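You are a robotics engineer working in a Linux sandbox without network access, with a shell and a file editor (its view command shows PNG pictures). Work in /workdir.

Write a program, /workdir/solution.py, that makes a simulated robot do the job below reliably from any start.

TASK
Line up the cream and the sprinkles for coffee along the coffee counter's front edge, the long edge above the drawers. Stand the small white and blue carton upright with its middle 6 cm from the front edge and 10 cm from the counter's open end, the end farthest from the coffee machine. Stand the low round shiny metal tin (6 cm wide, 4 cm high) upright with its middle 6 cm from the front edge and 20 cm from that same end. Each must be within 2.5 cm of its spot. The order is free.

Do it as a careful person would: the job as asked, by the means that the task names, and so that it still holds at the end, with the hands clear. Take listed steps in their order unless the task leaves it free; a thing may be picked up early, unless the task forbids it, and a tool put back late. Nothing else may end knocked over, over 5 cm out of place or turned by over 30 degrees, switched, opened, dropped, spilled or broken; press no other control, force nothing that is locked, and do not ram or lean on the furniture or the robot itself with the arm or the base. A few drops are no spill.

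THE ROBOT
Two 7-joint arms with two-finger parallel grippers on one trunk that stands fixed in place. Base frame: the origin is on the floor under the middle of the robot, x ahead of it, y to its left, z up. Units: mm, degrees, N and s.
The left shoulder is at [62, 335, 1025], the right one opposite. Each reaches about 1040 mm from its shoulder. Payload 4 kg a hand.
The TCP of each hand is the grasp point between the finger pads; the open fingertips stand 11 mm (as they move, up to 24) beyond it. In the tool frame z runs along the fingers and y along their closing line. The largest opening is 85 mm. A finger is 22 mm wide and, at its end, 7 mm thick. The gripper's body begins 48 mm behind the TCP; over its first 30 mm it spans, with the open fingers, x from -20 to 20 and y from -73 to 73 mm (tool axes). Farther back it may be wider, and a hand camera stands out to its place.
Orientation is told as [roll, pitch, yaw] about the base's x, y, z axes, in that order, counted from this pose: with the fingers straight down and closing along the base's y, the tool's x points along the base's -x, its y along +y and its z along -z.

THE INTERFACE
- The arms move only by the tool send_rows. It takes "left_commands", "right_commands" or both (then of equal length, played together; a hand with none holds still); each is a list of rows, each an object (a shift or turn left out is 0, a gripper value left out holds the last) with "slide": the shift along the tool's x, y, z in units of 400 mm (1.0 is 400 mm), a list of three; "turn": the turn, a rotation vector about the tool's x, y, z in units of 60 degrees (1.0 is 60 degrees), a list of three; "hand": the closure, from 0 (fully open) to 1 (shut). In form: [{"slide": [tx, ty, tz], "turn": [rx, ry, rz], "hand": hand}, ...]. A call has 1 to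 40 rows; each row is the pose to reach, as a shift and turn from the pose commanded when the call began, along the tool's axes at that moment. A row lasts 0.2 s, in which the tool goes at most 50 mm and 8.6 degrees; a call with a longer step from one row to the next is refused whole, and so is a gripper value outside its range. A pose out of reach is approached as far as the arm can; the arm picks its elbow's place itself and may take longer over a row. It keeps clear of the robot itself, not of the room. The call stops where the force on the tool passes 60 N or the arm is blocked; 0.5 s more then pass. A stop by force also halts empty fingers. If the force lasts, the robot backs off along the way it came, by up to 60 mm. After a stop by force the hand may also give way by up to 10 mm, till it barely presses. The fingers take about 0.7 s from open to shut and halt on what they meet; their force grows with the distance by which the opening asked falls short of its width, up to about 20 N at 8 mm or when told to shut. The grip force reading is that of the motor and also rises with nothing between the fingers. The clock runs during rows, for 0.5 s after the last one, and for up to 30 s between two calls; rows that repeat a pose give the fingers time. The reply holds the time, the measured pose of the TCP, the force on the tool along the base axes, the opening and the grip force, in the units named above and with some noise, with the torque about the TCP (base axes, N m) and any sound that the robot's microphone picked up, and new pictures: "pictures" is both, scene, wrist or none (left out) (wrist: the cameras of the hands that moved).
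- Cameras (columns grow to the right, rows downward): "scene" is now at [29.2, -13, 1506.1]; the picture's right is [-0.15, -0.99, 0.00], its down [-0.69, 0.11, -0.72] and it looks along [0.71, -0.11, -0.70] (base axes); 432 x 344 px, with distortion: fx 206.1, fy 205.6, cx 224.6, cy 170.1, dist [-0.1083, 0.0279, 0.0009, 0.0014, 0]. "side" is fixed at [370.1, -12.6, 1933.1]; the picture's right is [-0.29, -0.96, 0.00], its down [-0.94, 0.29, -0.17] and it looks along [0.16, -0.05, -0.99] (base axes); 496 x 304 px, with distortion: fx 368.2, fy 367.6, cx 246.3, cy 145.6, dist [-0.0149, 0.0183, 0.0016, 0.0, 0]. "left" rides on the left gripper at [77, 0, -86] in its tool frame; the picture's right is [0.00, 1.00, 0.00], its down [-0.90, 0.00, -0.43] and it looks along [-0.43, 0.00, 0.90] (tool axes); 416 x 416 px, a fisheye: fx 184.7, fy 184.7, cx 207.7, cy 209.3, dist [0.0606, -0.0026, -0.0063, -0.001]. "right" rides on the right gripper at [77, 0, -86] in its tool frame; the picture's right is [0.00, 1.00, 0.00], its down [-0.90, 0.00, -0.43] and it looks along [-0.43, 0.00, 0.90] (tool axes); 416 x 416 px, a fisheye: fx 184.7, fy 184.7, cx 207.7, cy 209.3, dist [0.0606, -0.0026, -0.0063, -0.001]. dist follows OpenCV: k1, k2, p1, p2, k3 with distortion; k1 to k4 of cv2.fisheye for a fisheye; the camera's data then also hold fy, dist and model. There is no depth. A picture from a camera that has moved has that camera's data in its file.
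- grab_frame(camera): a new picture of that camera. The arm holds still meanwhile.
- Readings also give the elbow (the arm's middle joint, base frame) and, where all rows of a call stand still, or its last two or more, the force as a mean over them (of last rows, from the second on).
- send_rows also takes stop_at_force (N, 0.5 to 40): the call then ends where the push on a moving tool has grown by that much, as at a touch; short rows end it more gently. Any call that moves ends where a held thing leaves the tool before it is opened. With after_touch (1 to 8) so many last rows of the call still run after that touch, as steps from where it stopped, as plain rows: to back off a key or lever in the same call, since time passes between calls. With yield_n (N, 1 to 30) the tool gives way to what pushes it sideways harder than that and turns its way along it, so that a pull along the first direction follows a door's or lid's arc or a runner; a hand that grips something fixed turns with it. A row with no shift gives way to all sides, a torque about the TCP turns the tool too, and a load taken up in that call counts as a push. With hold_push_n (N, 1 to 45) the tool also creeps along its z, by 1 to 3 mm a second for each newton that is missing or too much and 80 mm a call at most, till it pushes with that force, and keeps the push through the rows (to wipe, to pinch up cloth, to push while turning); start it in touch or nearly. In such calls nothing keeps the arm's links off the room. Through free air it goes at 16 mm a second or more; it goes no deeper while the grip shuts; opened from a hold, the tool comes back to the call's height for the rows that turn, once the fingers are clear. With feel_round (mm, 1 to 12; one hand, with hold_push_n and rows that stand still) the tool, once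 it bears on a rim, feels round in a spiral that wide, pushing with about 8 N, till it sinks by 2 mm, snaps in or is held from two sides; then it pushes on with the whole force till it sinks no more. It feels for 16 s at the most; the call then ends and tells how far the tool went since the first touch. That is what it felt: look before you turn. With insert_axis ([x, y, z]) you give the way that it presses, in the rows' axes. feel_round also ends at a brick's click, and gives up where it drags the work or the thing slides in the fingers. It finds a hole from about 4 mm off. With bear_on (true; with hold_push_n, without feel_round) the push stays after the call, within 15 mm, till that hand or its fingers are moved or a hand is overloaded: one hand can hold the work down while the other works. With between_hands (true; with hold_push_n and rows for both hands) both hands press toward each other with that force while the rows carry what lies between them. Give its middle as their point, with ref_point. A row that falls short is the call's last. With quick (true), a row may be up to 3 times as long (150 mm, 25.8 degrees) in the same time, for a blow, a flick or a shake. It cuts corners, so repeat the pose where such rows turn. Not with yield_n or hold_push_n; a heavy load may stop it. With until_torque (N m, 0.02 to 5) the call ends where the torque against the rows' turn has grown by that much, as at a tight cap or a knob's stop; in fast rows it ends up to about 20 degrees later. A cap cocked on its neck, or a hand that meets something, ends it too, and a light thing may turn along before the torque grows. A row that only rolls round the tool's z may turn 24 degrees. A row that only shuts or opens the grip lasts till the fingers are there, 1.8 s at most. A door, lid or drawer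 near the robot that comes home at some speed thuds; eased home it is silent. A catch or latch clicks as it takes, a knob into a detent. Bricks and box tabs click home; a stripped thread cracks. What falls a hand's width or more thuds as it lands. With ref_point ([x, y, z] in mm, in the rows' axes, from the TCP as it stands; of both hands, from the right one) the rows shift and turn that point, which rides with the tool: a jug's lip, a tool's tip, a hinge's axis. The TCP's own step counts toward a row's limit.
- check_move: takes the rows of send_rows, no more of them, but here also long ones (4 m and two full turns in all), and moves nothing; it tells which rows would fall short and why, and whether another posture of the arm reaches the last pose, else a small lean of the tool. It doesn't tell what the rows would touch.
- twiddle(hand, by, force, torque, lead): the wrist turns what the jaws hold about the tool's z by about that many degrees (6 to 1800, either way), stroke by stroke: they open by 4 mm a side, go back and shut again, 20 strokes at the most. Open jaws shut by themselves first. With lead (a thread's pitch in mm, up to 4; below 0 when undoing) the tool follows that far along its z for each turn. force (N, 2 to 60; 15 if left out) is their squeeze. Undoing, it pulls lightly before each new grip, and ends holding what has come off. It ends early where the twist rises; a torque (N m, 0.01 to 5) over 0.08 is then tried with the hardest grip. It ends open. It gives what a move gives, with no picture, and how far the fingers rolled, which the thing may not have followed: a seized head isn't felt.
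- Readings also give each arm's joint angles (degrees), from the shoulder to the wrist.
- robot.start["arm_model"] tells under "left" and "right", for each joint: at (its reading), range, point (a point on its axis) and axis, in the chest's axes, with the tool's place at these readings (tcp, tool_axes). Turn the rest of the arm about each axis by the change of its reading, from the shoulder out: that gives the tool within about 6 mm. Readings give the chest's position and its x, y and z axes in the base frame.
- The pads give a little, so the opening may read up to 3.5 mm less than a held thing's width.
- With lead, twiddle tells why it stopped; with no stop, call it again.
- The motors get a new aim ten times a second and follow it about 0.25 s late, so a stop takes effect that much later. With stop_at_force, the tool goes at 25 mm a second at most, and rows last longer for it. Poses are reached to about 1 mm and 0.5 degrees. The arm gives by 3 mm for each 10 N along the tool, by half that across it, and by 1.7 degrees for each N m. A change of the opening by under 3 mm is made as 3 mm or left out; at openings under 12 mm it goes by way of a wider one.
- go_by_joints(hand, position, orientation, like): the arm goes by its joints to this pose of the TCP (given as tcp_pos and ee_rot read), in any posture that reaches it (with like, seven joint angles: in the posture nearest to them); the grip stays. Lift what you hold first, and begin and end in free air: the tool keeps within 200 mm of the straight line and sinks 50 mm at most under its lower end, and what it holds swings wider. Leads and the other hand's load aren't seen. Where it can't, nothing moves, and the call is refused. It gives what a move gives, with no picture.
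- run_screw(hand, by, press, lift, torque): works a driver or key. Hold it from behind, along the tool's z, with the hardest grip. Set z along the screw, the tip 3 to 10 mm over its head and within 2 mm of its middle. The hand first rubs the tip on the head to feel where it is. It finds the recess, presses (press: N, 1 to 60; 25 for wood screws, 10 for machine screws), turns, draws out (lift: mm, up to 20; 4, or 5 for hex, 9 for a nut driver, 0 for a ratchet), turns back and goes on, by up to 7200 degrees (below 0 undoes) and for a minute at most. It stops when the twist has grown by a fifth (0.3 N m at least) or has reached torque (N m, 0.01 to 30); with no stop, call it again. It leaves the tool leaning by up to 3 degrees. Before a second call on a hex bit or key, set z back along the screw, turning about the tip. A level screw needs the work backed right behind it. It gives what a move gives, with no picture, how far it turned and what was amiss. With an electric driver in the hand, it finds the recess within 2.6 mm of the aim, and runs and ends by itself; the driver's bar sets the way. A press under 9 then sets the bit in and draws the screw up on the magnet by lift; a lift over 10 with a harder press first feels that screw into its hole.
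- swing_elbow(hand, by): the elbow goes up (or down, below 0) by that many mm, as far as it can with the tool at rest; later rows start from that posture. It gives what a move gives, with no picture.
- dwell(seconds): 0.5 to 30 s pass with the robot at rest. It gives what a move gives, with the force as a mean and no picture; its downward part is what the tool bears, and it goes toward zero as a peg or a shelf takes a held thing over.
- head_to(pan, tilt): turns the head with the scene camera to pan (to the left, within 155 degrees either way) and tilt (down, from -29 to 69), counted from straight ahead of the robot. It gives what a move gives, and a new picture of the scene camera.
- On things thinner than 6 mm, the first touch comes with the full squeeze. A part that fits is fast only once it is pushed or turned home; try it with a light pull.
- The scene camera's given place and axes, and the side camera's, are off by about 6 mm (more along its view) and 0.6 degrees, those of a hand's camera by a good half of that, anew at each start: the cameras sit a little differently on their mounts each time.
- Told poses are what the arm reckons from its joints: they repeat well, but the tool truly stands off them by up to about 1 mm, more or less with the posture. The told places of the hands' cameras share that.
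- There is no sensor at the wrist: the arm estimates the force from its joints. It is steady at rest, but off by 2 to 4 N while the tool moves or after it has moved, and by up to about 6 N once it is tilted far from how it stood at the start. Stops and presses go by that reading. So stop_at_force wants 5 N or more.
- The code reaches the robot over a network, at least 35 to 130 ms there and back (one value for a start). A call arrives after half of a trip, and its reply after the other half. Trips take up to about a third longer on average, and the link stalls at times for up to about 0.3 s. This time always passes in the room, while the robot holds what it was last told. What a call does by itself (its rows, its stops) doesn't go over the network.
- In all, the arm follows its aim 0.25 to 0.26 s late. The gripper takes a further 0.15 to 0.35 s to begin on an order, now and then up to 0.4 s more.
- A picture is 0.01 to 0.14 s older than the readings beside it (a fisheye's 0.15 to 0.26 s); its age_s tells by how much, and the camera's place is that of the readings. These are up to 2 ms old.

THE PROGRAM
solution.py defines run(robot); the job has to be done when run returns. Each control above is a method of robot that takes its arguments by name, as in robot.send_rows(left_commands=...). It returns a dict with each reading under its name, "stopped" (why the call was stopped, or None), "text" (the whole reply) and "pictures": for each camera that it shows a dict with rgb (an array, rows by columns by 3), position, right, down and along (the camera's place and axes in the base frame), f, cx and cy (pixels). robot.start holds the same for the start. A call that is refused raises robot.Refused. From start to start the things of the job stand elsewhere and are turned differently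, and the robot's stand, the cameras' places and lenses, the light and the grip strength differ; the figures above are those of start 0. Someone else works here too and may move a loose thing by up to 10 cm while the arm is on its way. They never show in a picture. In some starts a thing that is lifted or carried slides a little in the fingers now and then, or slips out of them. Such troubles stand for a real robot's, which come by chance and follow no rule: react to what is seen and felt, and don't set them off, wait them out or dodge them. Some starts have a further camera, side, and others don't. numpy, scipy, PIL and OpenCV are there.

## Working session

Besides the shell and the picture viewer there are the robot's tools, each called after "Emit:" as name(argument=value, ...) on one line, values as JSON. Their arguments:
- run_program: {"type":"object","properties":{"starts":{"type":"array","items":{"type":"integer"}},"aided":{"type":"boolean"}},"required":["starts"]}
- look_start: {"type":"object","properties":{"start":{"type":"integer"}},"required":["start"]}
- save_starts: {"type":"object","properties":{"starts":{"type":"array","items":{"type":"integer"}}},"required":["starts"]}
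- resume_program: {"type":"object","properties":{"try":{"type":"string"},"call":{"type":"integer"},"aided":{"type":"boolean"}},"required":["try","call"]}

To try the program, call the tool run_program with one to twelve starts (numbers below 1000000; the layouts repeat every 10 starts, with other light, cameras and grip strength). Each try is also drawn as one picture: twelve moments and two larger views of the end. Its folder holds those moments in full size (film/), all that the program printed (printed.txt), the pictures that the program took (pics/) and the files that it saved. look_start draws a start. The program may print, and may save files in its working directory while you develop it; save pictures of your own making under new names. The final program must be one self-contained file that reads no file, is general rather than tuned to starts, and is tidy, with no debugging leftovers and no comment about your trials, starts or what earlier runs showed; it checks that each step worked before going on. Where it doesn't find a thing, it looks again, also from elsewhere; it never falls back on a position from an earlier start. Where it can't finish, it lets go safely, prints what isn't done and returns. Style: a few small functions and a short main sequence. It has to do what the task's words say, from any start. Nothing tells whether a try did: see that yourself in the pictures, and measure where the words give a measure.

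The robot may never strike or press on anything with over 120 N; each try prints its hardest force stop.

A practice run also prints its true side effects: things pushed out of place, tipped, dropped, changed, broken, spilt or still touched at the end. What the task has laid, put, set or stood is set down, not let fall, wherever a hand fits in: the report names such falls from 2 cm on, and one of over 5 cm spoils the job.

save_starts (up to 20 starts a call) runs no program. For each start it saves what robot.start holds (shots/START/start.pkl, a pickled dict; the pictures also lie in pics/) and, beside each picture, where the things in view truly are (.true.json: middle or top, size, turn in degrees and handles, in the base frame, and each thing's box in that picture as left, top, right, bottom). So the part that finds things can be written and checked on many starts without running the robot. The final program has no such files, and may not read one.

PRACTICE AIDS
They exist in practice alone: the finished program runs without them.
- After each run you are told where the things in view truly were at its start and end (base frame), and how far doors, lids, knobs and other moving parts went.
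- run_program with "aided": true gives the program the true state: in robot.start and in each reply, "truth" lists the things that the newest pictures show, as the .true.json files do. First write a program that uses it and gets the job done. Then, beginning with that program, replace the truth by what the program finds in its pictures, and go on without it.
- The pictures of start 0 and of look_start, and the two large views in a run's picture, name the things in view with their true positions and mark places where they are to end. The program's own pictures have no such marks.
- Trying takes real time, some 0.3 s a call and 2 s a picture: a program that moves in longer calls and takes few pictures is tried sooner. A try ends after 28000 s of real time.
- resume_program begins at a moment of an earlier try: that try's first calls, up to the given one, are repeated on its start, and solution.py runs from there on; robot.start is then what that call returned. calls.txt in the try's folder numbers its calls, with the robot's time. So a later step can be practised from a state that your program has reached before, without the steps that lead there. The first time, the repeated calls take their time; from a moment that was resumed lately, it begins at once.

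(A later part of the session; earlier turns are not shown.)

View /workdir/dev/m_a.png

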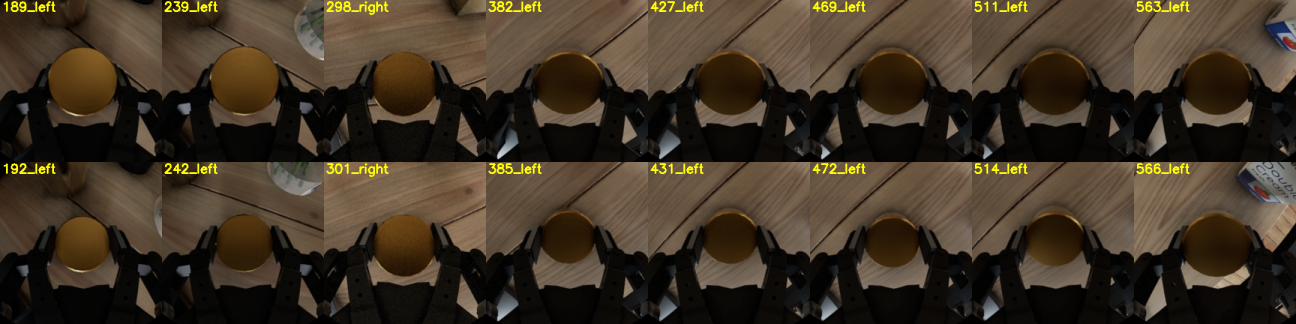

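View /workdir/runs/013_start105/film.png

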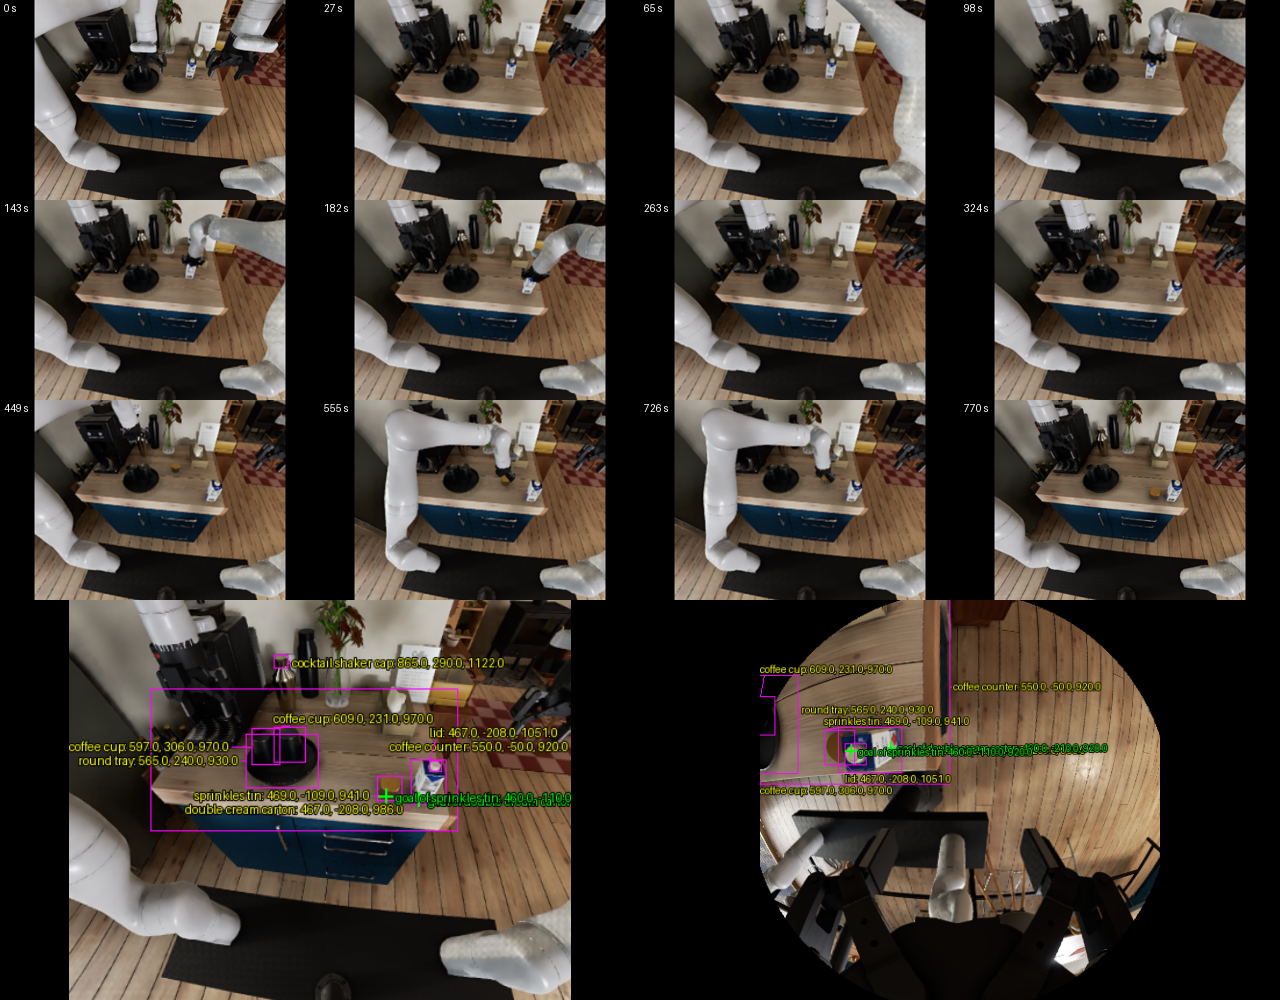

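Emit:
run_program(starts=[2310,2421,2532,2643,2754,2865,2976,3087,3198,3209])

```text
start 2310: the program ran to its end; ended at 496 s after 360 calls; force stops 0; side effects: none; picture: runs/014_start2310/film.png
truly, at the start (base frame, mm): double cream carton middle [626.0, -12.0, 986.0], turned -17.0 degrees; coffee counter top [550.0, -100.0, 920.0], turned 0.0 degrees; sprinkles tin middle [800.0, 150.0, 941.0], turned 0.0 degrees; lid middle [626.0, -12.0, 1051.0], turned -17.0 degrees; coffee cup middle [609.0, 181.0, 970.0], turned 60.0 degrees; round tray middle [565.0, 190.0, 930.0], turned 0.0 degrees; coffee cup middle [597.0, 256.0, 970.0], turned 20.0 degrees; cup unit top drawer middle [639.0, -90.0, 761.0], slid to 0.0 (shut 0.0, open 450.0); coffee machine long key middle [676.0, 433.0, 1182.0], slid to -0.0 (shut 0.0, open 3.0); tissue wad middle [849.0, -186.0, 1005.0]
truly, at the end (base frame, mm): double cream carton middle [454.0, -262.0, 986.0], turned -91.0 degrees; coffee counter top [550.0, -100.0, 920.0], turned 0.0 degrees; sprinkles tin middle [457.0, -158.0, 941.0], turned -82.0 degrees; lid middle [454.0, -262.0, 1051.0], turned -91.0 degrees; coffee machine long key middle [676.0, 433.0, 1182.0], slid to -0.0 (shut 0.0, open 3.0); coffee cup middle [597.0, 256.0, 970.0], turned 20.0 degrees; coffee machine espresso key middle [676.0, 510.0, 1182.0], slid to -0.0 (shut 0.0, open 3.0); coffee cup middle [609.0, 181.0, 970.0], turned 60.0 degrees; round tray middle [565.0, 190.0, 930.0], turned 0.0 degrees; coffee machine middle [823.0, 475.0, 1085.0], turned -90.0 degrees
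truly, parts that move: cup unit top drawer slides from 0 (shut) to 450 (open) mm: 0 at the start, 0 to 0 on the way, 0 at the end; coffee machine long key slides from 0 (shut) to 3 (open) mm: -0 at the start, -0 to -0 on the way, -0 at the end; coffee machine espresso key slides from 0 (shut) to 3 (open) mm: -0 at the start, -0 to -0 on the way, -0 at the end; coffee machine power key slides from 0 (shut) to 3 (open) mm: -0 at the start, -0 to -0 on the way, -0 at the end; cup unit middle drawer slides from 0 (shut) to 450 (open) mm: 0 at the start, 0 to 0 on the way, 0 at the end
The tin slipped or was held up on the way.
The tin slipped or was held up on the way.
The tin slipped or was held up on the way.
The tin slipped or was held up on the way.
Done: the carton and the tin stand on their spots.

start 2421: the program ran to its end; ended at 299 s after 193 calls; force stops 0; side effects: none; picture: runs/014_start2421/film.png
truly, at the start (base frame, mm): double cream carton middle [687.0, -58.0, 986.0], turned 32.0 degrees; coffee counter top [600.0, -50.0, 920.0], turned 0.0 degrees; sprinkles tin middle [850.0, 200.0, 941.0], turned 0.0 degrees; coffee cup middle [659.0, 231.0, 970.0], turned 60.0 degrees; round tray middle [615.0, 240.0, 930.0], turned 0.0 degrees; coffee cup middle [647.0, 306.0, 970.0], turned 20.0 degrees; lid middle [687.0, -58.0, 1051.0], turned 32.0 degrees; coffee machine long key middle [726.0, 483.0, 1182.0], slid to -0.0 (shut 0.0, open 3.0)
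truly, at the end (base frame, mm): double cream carton middle [513.0, -213.0, 986.0], turned -1.0 degrees; coffee counter top [600.0, -50.0, 920.0], turned 0.0 degrees; sprinkles tin middle [507.0, -110.0, 941.0], turned -112.0 degrees; lid middle [513.0, -213.0, 1051.0], turned -1.0 degrees; coffee cup middle [647.0, 306.0, 970.0], turned 20.0 degrees; coffee cup middle [659.0, 231.0, 970.0], turned 60.0 degrees; round tray middle [615.0, 240.0, 930.0], turned 0.0 degrees
truly, parts that move: coffee machine long key slides from 0 (shut) to 3 (open) mm: -0 at the start, -0 to -0 on the way, -0 at the end; coffee machine espresso key slides from 0 (shut) to 3 (open) mm: -0 at the start, -0 to -0 on the way, -0 at the end; coffee machine power key slides from 0 (shut) to 3 (open) mm: -0 at the start, -0 to -0 on the way, -0 at the end; cup unit top drawer slides from 0 (shut) to 450 (open) mm: 0 at the start, 0 to 0 on the way, 0 at the end
Done: the carton and the tin stand on their spots.

start 2532: the program ran to its end; ended at 303 s after 202 calls; force stops 0; side effects: none; picture: runs/014_start2532/film.png
truly, at the start (base frame, mm): double cream carton middle [629.0, 61.0, 986.0], turned 85.0 degrees; coffee counter top [500.0, 0.0, 920.0], turned 0.0 degrees; sprinkles tin middle [750.0, 250.0, 941.0], turned 0.0 degrees; coffee cup middle [559.0, 281.0, 970.0], turned 60.0 degrees; lid middle [629.0, 61.0, 1051.0], turned 85.0 degrees; round tray middle [515.0, 290.0, 930.0], turned 0.0 degrees; coffee cup middle [547.0, 356.0, 970.0], turned 20.0 degrees; tissue wad middle [799.0, -86.0, 1005.0]; cup unit top drawer middle [589.0, 10.0, 761.0], slid to 0.0 (shut 0.0, open 450.0); coffee machine long key middle [626.0, 533.0, 1182.0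], slid to -0.0 (shut 0.0, open 3.0); cocktail shaker cap middle [815.0, 340.0, 1122.0], turned 0.0 degrees; cocktail shaker middle [815.0, 340.0, 1026.0], turned 0.0 degrees; tissue box middle [805.0, -100.0, 952.0], turned 2.0 degrees
truly, at the end (base frame, mm): double cream carton middle [407.0, -152.0, 986.0], turned 0.0 degrees; coffee counter top [500.0, 0.0, 920.0], turned 0.0 degrees; sprinkles tin middle [410.0, -50.0, 941.0], turned -121.0 degrees; coffee cup middle [547.0, 356.0, 970.0], turned 20.0 degrees; lid middle [407.0, -152.0, 1051.0], turned 0.0 degrees; coffee cup middle [559.0, 281.0, 970.0], turned 60.0 degrees; round tray middle [515.0, 290.0, 930.0], turned 0.0 degrees; coffee machine espresso key middle [626.0, 610.0, 1182.0], slid to -0.0 (shut 0.0, open 3.0); cocktail shaker cap middle [815.0, 340.0, 1122.0], turned 0.0 degrees; cocktail shaker middle [815.0, 340.0, 1026.0], turned 0.0 degrees; coffee machine middle [773.0, 575.0, 1085.0], turned -90.0 degrees
truly, parts that move: cup unit top drawer slides from 0 (shut) to 450 (open) mm: 0 at the start, 0 to 0 on the way, 0 at the end; coffee machine long key slides from 0 (shut) to 3 (open) mm: -0 at the start, -0 to -0 on the way, -0 at the end; coffee machine espresso key slides from 0 (shut) to 3 (open) mm: -0 at the start, -0 to -0 on the way, -0 at the end
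Done: the carton and the tin stand on their spots.

start 2643: the program ran to its end; ended at 322 s after 228 calls; force stops 0; side effects: none; picture: runs/014_start2643/film.png
truly, at the start (base frame, mm): double cream carton middle [618.0, -89.0, 986.0], turned 120.0 degrees; coffee counter top [550.0, -100.0, 920.0], turned 0.0 degrees; sprinkles tin middle [800.0, 150.0, 941.0], turned 0.0 degrees; lid middle [618.0, -89.0, 1051.0], turned 120.0 degrees; coffee cup middle [609.0, 181.0, 970.0], turned 60.0 degrees; round tray middle [565.0, 190.0, 930.0], turned 0.0 degrees; coffee cup middle [597.0, 256.0, 970.0], turned 20.0 degrees
truly, at the end (base frame, mm): double cream carton middle [459.0, -260.0, 986.0], turned 91.0 degrees; coffee counter top [550.0, -100.0, 920.0], turned 0.0 degrees; sprinkles tin middle [458.0, -161.0, 941.0], turned -113.0 degrees; lid middle [459.0, -260.0, 1051.0], turned 91.0 degrees; coffee machine long key middle [676.0, 433.0, 1182.0], slid to -0.0 (shut 0.0, open 3.0); coffee cup middle [597.0, 256.0, 970.0], turned 20.0 degrees; coffee cup middle [609.0, 181.0, 970.0], turned 60.0 degrees; round tray middle [565.0, 190.0, 930.0], turned 0.0 degrees; coffee machine middle [823.0, 475.0, 1085.0], turned -90.0 degrees; cocktail shaker cap middle [865.0, 240.0, 1122.0], turned 0.0 degrees
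truly, parts that move: coffee machine long key slides from 0 (shut) to 3 (open) mm: -0 at the start, -0 to -0 on the way, -0 at the end; coffee machine espresso key slides from 0 (shut) to 3 (open) mm: -0 at the start, -0 to -0 on the way, -0 at the end; coffee machine power key slides from 0 (shut) to 3 (open) mm: -0 at the start, -0 to -0 on the way, -0 at the end; cup unit top drawer slides from 0 (shut) to 450 (open) mm: 0 at the start, 0 to 0 on the way, 0 at the end
The carton slipped or was held up on the way.
Done: the carton and the tin stand on their spots.

start 2754: the program ran to its end; ended at 421 s after 304 calls; force stops 0; side effects: none; picture: runs/014_start2754/film.png
truly, at the start (base frame, mm): double cream carton middle [675.0, -70.0, 986.0], turned -175.0 degrees; coffee counter top [600.0, -50.0, 920.0], turned 0.0 degrees; sprinkles tin middle [850.0, 200.0, 941.0], turned 0.0 degrees; lid middle [675.0, -70.0, 1051.0], turned -176.0 degrees; coffee cup middle [659.0, 231.0, 970.0], turned 60.0 degrees; round tray middle [615.0, 240.0, 930.0], turned 0.0 degrees; coffee cup middle [647.0, 306.0, 970.0], turned 20.0 degrees
truly, at the end (base frame, mm): double cream carton middle [509.0, -217.0, 986.0], turned 179.0 degrees; coffee counter top [600.0, -50.0, 920.0], turned 0.0 degrees; sprinkles tin middle [511.0, -118.0, 941.0], turned -92.0 degrees; lid middle [509.0, -217.0, 1051.0], turned 179.0 degrees; coffee cup middle [647.0, 306.0, 970.0], turned 20.0 degrees; coffee cup middle [659.0, 231.0, 970.0], turned 60.0 degrees; round tray middle [615.0, 240.0, 930.0], turned 0.0 degrees
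truly, parts that move: coffee machine long key slides from 0 (shut) to 3 (open) mm: -0 at the start, -0 to -0 on the way, -0 at the end; coffee machine espresso key slides from 0 (shut) to 3 (open) mm: -0 at the start, -0 to -0 on the way, -0 at the end; coffee machine power key slides from 0 (shut) to 3 (open) mm: -0 at the start, -0 to -0 on the way, -0 at the end; cup unit top drawer slides from 0 (shut) to 450 (open) mm: 0 at the start, 0 to 0 on the way, 0 at the end; cup unit middle drawer slides from 0 (shut) to 450 (open) mm: 0 at the start, 0 to 0 on the way, 0 at the end
The carton slipped or was held up on the way.
The tin slipped or was held up on the way.
The tin slipped or was held up on the way.
Done: the carton and the tin stand on their spots.

start 2865: the program ran to its end; ended at 263 s after 190 calls; force stops 0; side effects: none; picture: runs/014_start2865/film.png
truly, at the start (base frame, mm): double cream carton middle [644.0, -82.0, 986.0], turned 177.0 degrees; coffee counter top [550.0, -50.0, 920.0], turned 0.0 degrees; sprinkles tin middle [800.0, 200.0, 941.0], turned 0.0 degrees; coffee cup middle [609.0, 231.0, 970.0], turned 60.0 degrees; round tray middle [565.0, 240.0, 930.0], turned 0.0 degrees; lid middle [644.0, -82.0, 1051.0], turned 177.0 degrees; coffee cup middle [597.0, 306.0, 970.0], turned 20.0 degrees; coffee machine long key middle [676.0, 483.0, 1182.0], slid to -0.0 (shut 0.0, open 3.0); cup unit top drawer middle [639.0, -40.0, 761.0], slid to 0.0 (shut 0.0, open 450.0)
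truly, at the end (base frame, mm): double cream carton middle [460.0, -219.0, 986.0], turned 179.0 degrees; coffee counter top [550.0, -50.0, 920.0], turned 0.0 degrees; sprinkles tin middle [459.0, -116.0, 941.0], turned -105.0 degrees; lid middle [460.0, -219.0, 1051.0], turned 179.0 degrees; coffee cup middle [597.0, 306.0, 970.0], turned 20.0 degrees; coffee cup middle [609.0, 231.0, 970.0], turned 60.0 degrees; round tray middle [565.0, 240.0, 930.0], turned 0.0 degrees; cocktail shaker cap middle [865.0, 290.0, 1122.0], turned 0.0 degrees
truly, parts that move: coffee machine long key slides from 0 (shut) to 3 (open) mm: -0 at the start, -0 to -0 on the way, -0 at the end; cup unit top drawer slides from 0 (shut) to 450 (open) mm: 0 at the start, 0 to 0 on the way, 0 at the end; coffee machine espresso key slides from 0 (shut) to 3 (open) mm: -0 at the start, -0 to -0 on the way, -0 at the end
Done: the carton and the tin stand on their spots.

start 2976: the program ran to its end; ended at 299 s after 195 calls; force stops 0; side effects: none; picture: runs/014_start2976/film.png
truly, at the start (base frame, mm): double cream carton middle [731.0, -42.0, 986.0], turned -116.0 degrees; coffee counter top [600.0, -50.0, 920.0], turned 0.0 degrees; sprinkles tin middle [850.0, 200.0, 941.0], turned 0.0 degrees; coffee cup middle [659.0, 231.0, 970.0], turned 60.0 degrees; lid middle [731.0, -42.0, 1051.0], turned -117.0 degrees; round tray middle [615.0, 240.0, 930.0], turned 0.0 degrees; coffee cup middle [647.0, 306.0, 970.0], turned 20.0 degrees
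truly, at the end (base frame, mm): double cream carton middle [506.0, -209.0, 986.0], turned -179.0 degrees; coffee counter top [600.0, -50.0, 920.0], turned 0.0 degrees; sprinkles tin middle [505.0, -109.0, 941.0], turned -100.0 degrees; lid middle [506.0, -209.0, 1051.0], turned -179.0 degrees; coffee cup middle [647.0, 306.0, 970.0], turned 20.0 degrees; coffee machine long key middle [726.0, 483.0, 1182.0], slid to -0.0 (shut 0.0, open 3.0); coffee cup middle [659.0, 231.0, 970.0], turned 60.0 degrees; round tray middle [615.0, 240.0, 930.0], turned 0.0 degrees
truly, parts that move: coffee machine long key slides from 0 (shut) to 3 (open) mm: -0 at the start, -0 to -0 on the way, -0 at the end; coffee machine espresso key slides from 0 (shut) to 3 (open) mm: -0 at the start, -0 to -0 on the way, -0 at the end; coffee machine power key slides from 0 (shut) to 3 (open) mm: -0 at the start, -0 to -0 on the way, -0 at the end; cup unit top drawer slides from 0 (shut) to 450 (open) mm: 0 at the start, 0 to 0 on the way, 0 at the end
Done: the carton and the tin stand on their spots.

start 3087: the program ran to its end; ended at 296 s after 199 calls; force stops 0; side effects: none; picture: runs/014_start3087/film.png
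truly, at the start (base frame, mm): double cream carton middle [691.0, -34.0, 986.0], turned 91.0 degrees; coffee counter top [600.0, -100.0, 920.0], turned 0.0 degrees; sprinkles tin middle [850.0, 150.0, 941.0], turned 0.0 degrees; coffee cup middle [659.0, 181.0, 970.0], turned 60.0 degrees; round tray middle [615.0, 190.0, 930.0], turned 0.0 degrees; lid middle [691.0, -34.0, 1051.0], turned 91.0 degrees; coffee cup middle [647.0, 256.0, 970.0], turned 20.0 degrees; coffee machine long key middle [726.0, 433.0, 1182.0], slid to -0.0 (shut 0.0, open 3.0)
truly, at the end (base frame, mm): double cream carton middle [509.0, -260.0, 986.0], turned 89.0 degrees; coffee counter top [600.0, -100.0, 920.0], turned 0.0 degrees; sprinkles tin middle [507.0, -160.0, 941.0], turned -110.0 degrees; lid middle [509.0, -260.0, 1051.0], turned 89.0 degrees; coffee machine long key middle [726.0, 433.0, 1182.0], slid to -0.0 (shut 0.0, open 3.0); coffee cup middle [647.0, 256.0, 970.0], turned 20.0 degrees; coffee cup middle [659.0, 181.0, 970.0], turned 60.0 degrees; round tray middle [615.0, 190.0, 930.0], turned 0.0 degrees
truly, parts that move: coffee machine long key slides from 0 (shut) to 3 (open) mm: -0 at the start, -0 to -0 on the way, -0 at the end; coffee machine espresso key slides from 0 (shut) to 3 (open) mm: -0 at the start, -0 to -0 on the way, -0 at the end; cup unit top drawer slides from 0 (shut) to 450 (open) mm: 0 at the start, 0 to 0 on the way, 0 at the end
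Done: the carton and the tin stand on their spots.

start 3198: the program ran to its end; ended at 278 s after 192 calls; force stops 0; side effects: none; picture: runs/014_start3198/film.png
truly, at the start (base frame, mm): double cream carton middle [593.0, -52.0, 986.0], turned -82.0 degrees; coffee counter top [500.0, -100.0, 920.0], turned 0.0 degrees; sprinkles tin middle [750.0, 150.0, 941.0], turned 0.0 degrees; coffee cup middle [559.0, 181.0, 970.0], turned 60.0 degrees; coffee cup middle [547.0, 256.0, 970.0], turned 20.0 degrees; round tray middle [515.0, 190.0, 930.0], turned 0.0 degrees; lid middle [593.0, -52.0, 1051.0], turned -82.0 degrees; coffee machine long key middle [626.0, 433.0, 1182.0], slid to -0.0 (shut 0.0, open 3.0)
truly, at the end (base frame, mm): double cream carton middle [412.0, -251.0, 986.0], turned -90.0 degrees; coffee counter top [500.0, -100.0, 920.0], turned 0.0 degrees; sprinkles tin middle [412.0, -153.0, 941.0], turned -124.0 degrees; lid middle [412.0, -251.0, 1051.0], turned -90.0 degrees; coffee machine long key middle [626.0, 433.0, 1182.0], slid to -0.0 (shut 0.0, open 3.0); coffee cup middle [547.0, 256.0, 970.0], turned 20.0 degrees; coffee machine espresso key middle [626.0, 510.0, 1182.0], slid to -0.0 (shut 0.0, open 3.0); coffee machine power key middle [626.0, 560.0, 1220.0], slid to -0.0 (shut 0.0, open 3.0); coffee cup middle [559.0, 181.0, 970.0], turned 60.0 degrees; round tray middle [515.0, 190.0, 930.0], turned 0.0 degrees; coffee machine middle [773.0, 475.0, 1085.0], turned -90.0 degrees; cocktail shaker cap middle [815.0, 240.0, 1122.0], turned 0.0 degrees; bean hopper middle [815.0, 475.0, 1273.0], turned -90.0 degrees; hopper lid middle [815.0, 475.0, 1307.0], turned -90.0 degrees; cocktail shaker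 middle [815.0, 240.0, 1026.0], turned 0.0 degrees; tissue wad middle [799.0, -186.0, 1005.0]
truly, parts that move: coffee machine long key slides from 0 (shut) to 3 (open) mm: -0 at the start, -0 to -0 on the way, -0 at the end; coffee machine espresso key slides from 0 (shut) to 3 (open) mm: -0 at the start, -0 to -0 on the way, -0 at the end; coffee machine power key slides from 0 (shut) to 3 (open) mm: -0 at the start, -0 to -0 on the way, -0 at the end; cup unit top drawer slides from 0 (shut) to 450 (open) mm: 0 at the start, 0 to 0 on the way, 0 at the end
Done: the carton and the tin stand on their spots.

start 3209: the program ran to its end; ended at 320 s after 222 calls; force stops 0; side effects: none; picture: runs/014_start3209/film.png
truly, at the start (base frame, mm): double cream carton middle [620.0, 64.0, 986.0], turned 121.0 degrees; coffee counter top [550.0, 0.0, 920.0], turned 0.0 degrees; sprinkles tin middle [800.0, 250.0, 941.0], turned 0.0 degrees; lid middle [620.0, 64.0, 1051.0], turned 121.0 degrees; coffee cup middle [609.0, 281.0, 970.0], turned 60.0 degrees; round tray middle [565.0, 290.0, 930.0], turned 0.0 degrees; coffee cup middle [597.0, 356.0, 970.0], turned 20.0 degrees
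truly, at the end (base frame, mm): double cream carton middle [460.0, -163.0, 986.0], turned 90.0 degrees; coffee counter top [550.0, 0.0, 920.0], turned 0.0 degrees; sprinkles tin middle [463.0, -59.0, 941.0], turned -124.0 degrees; lid middle [460.0, -163.0, 1051.0], turned 90.0 degrees; coffee cup middle [597.0, 356.0, 970.0], turned 20.0 degrees; coffee cup middle [609.0, 281.0, 970.0], turned 60.0 degrees; round tray middle [565.0, 290.0, 930.0], turned 0.0 degrees; cocktail shaker cap middle [865.0, 340.0, 1122.0], turned 0.0 degrees
truly, parts that move: coffee machine long key slides from 0 (shut) to 3 (open) mm: -0 at the start, -0 to -0 on the way, -0 at the end; coffee machine espresso key slides from 0 (shut) to 3 (open) mm: -0 at the start, -0 to -0 on the way, -0 at the end; cup unit top drawer slides from 0 (shut) to 450 (open) mm: 0 at the start, 0 to 0 on the way, 0 at the end
Done: the carton and the tin stand on their spots.
```

```bash
cd /workdir && cmp solution.py dev/main.py && echo identical && python3 -m py_compile solution.py && echo compiles && wc -l solution.py && grep -nE "open\(|truth|pickle|imwrite|imread|np\.load|np\.save" solution.py; ls -la solution.py
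```

```text
identical
compiles
536 solution.py
-rw-r--r-- 1 agent agent 25750 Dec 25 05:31 solution.py
```

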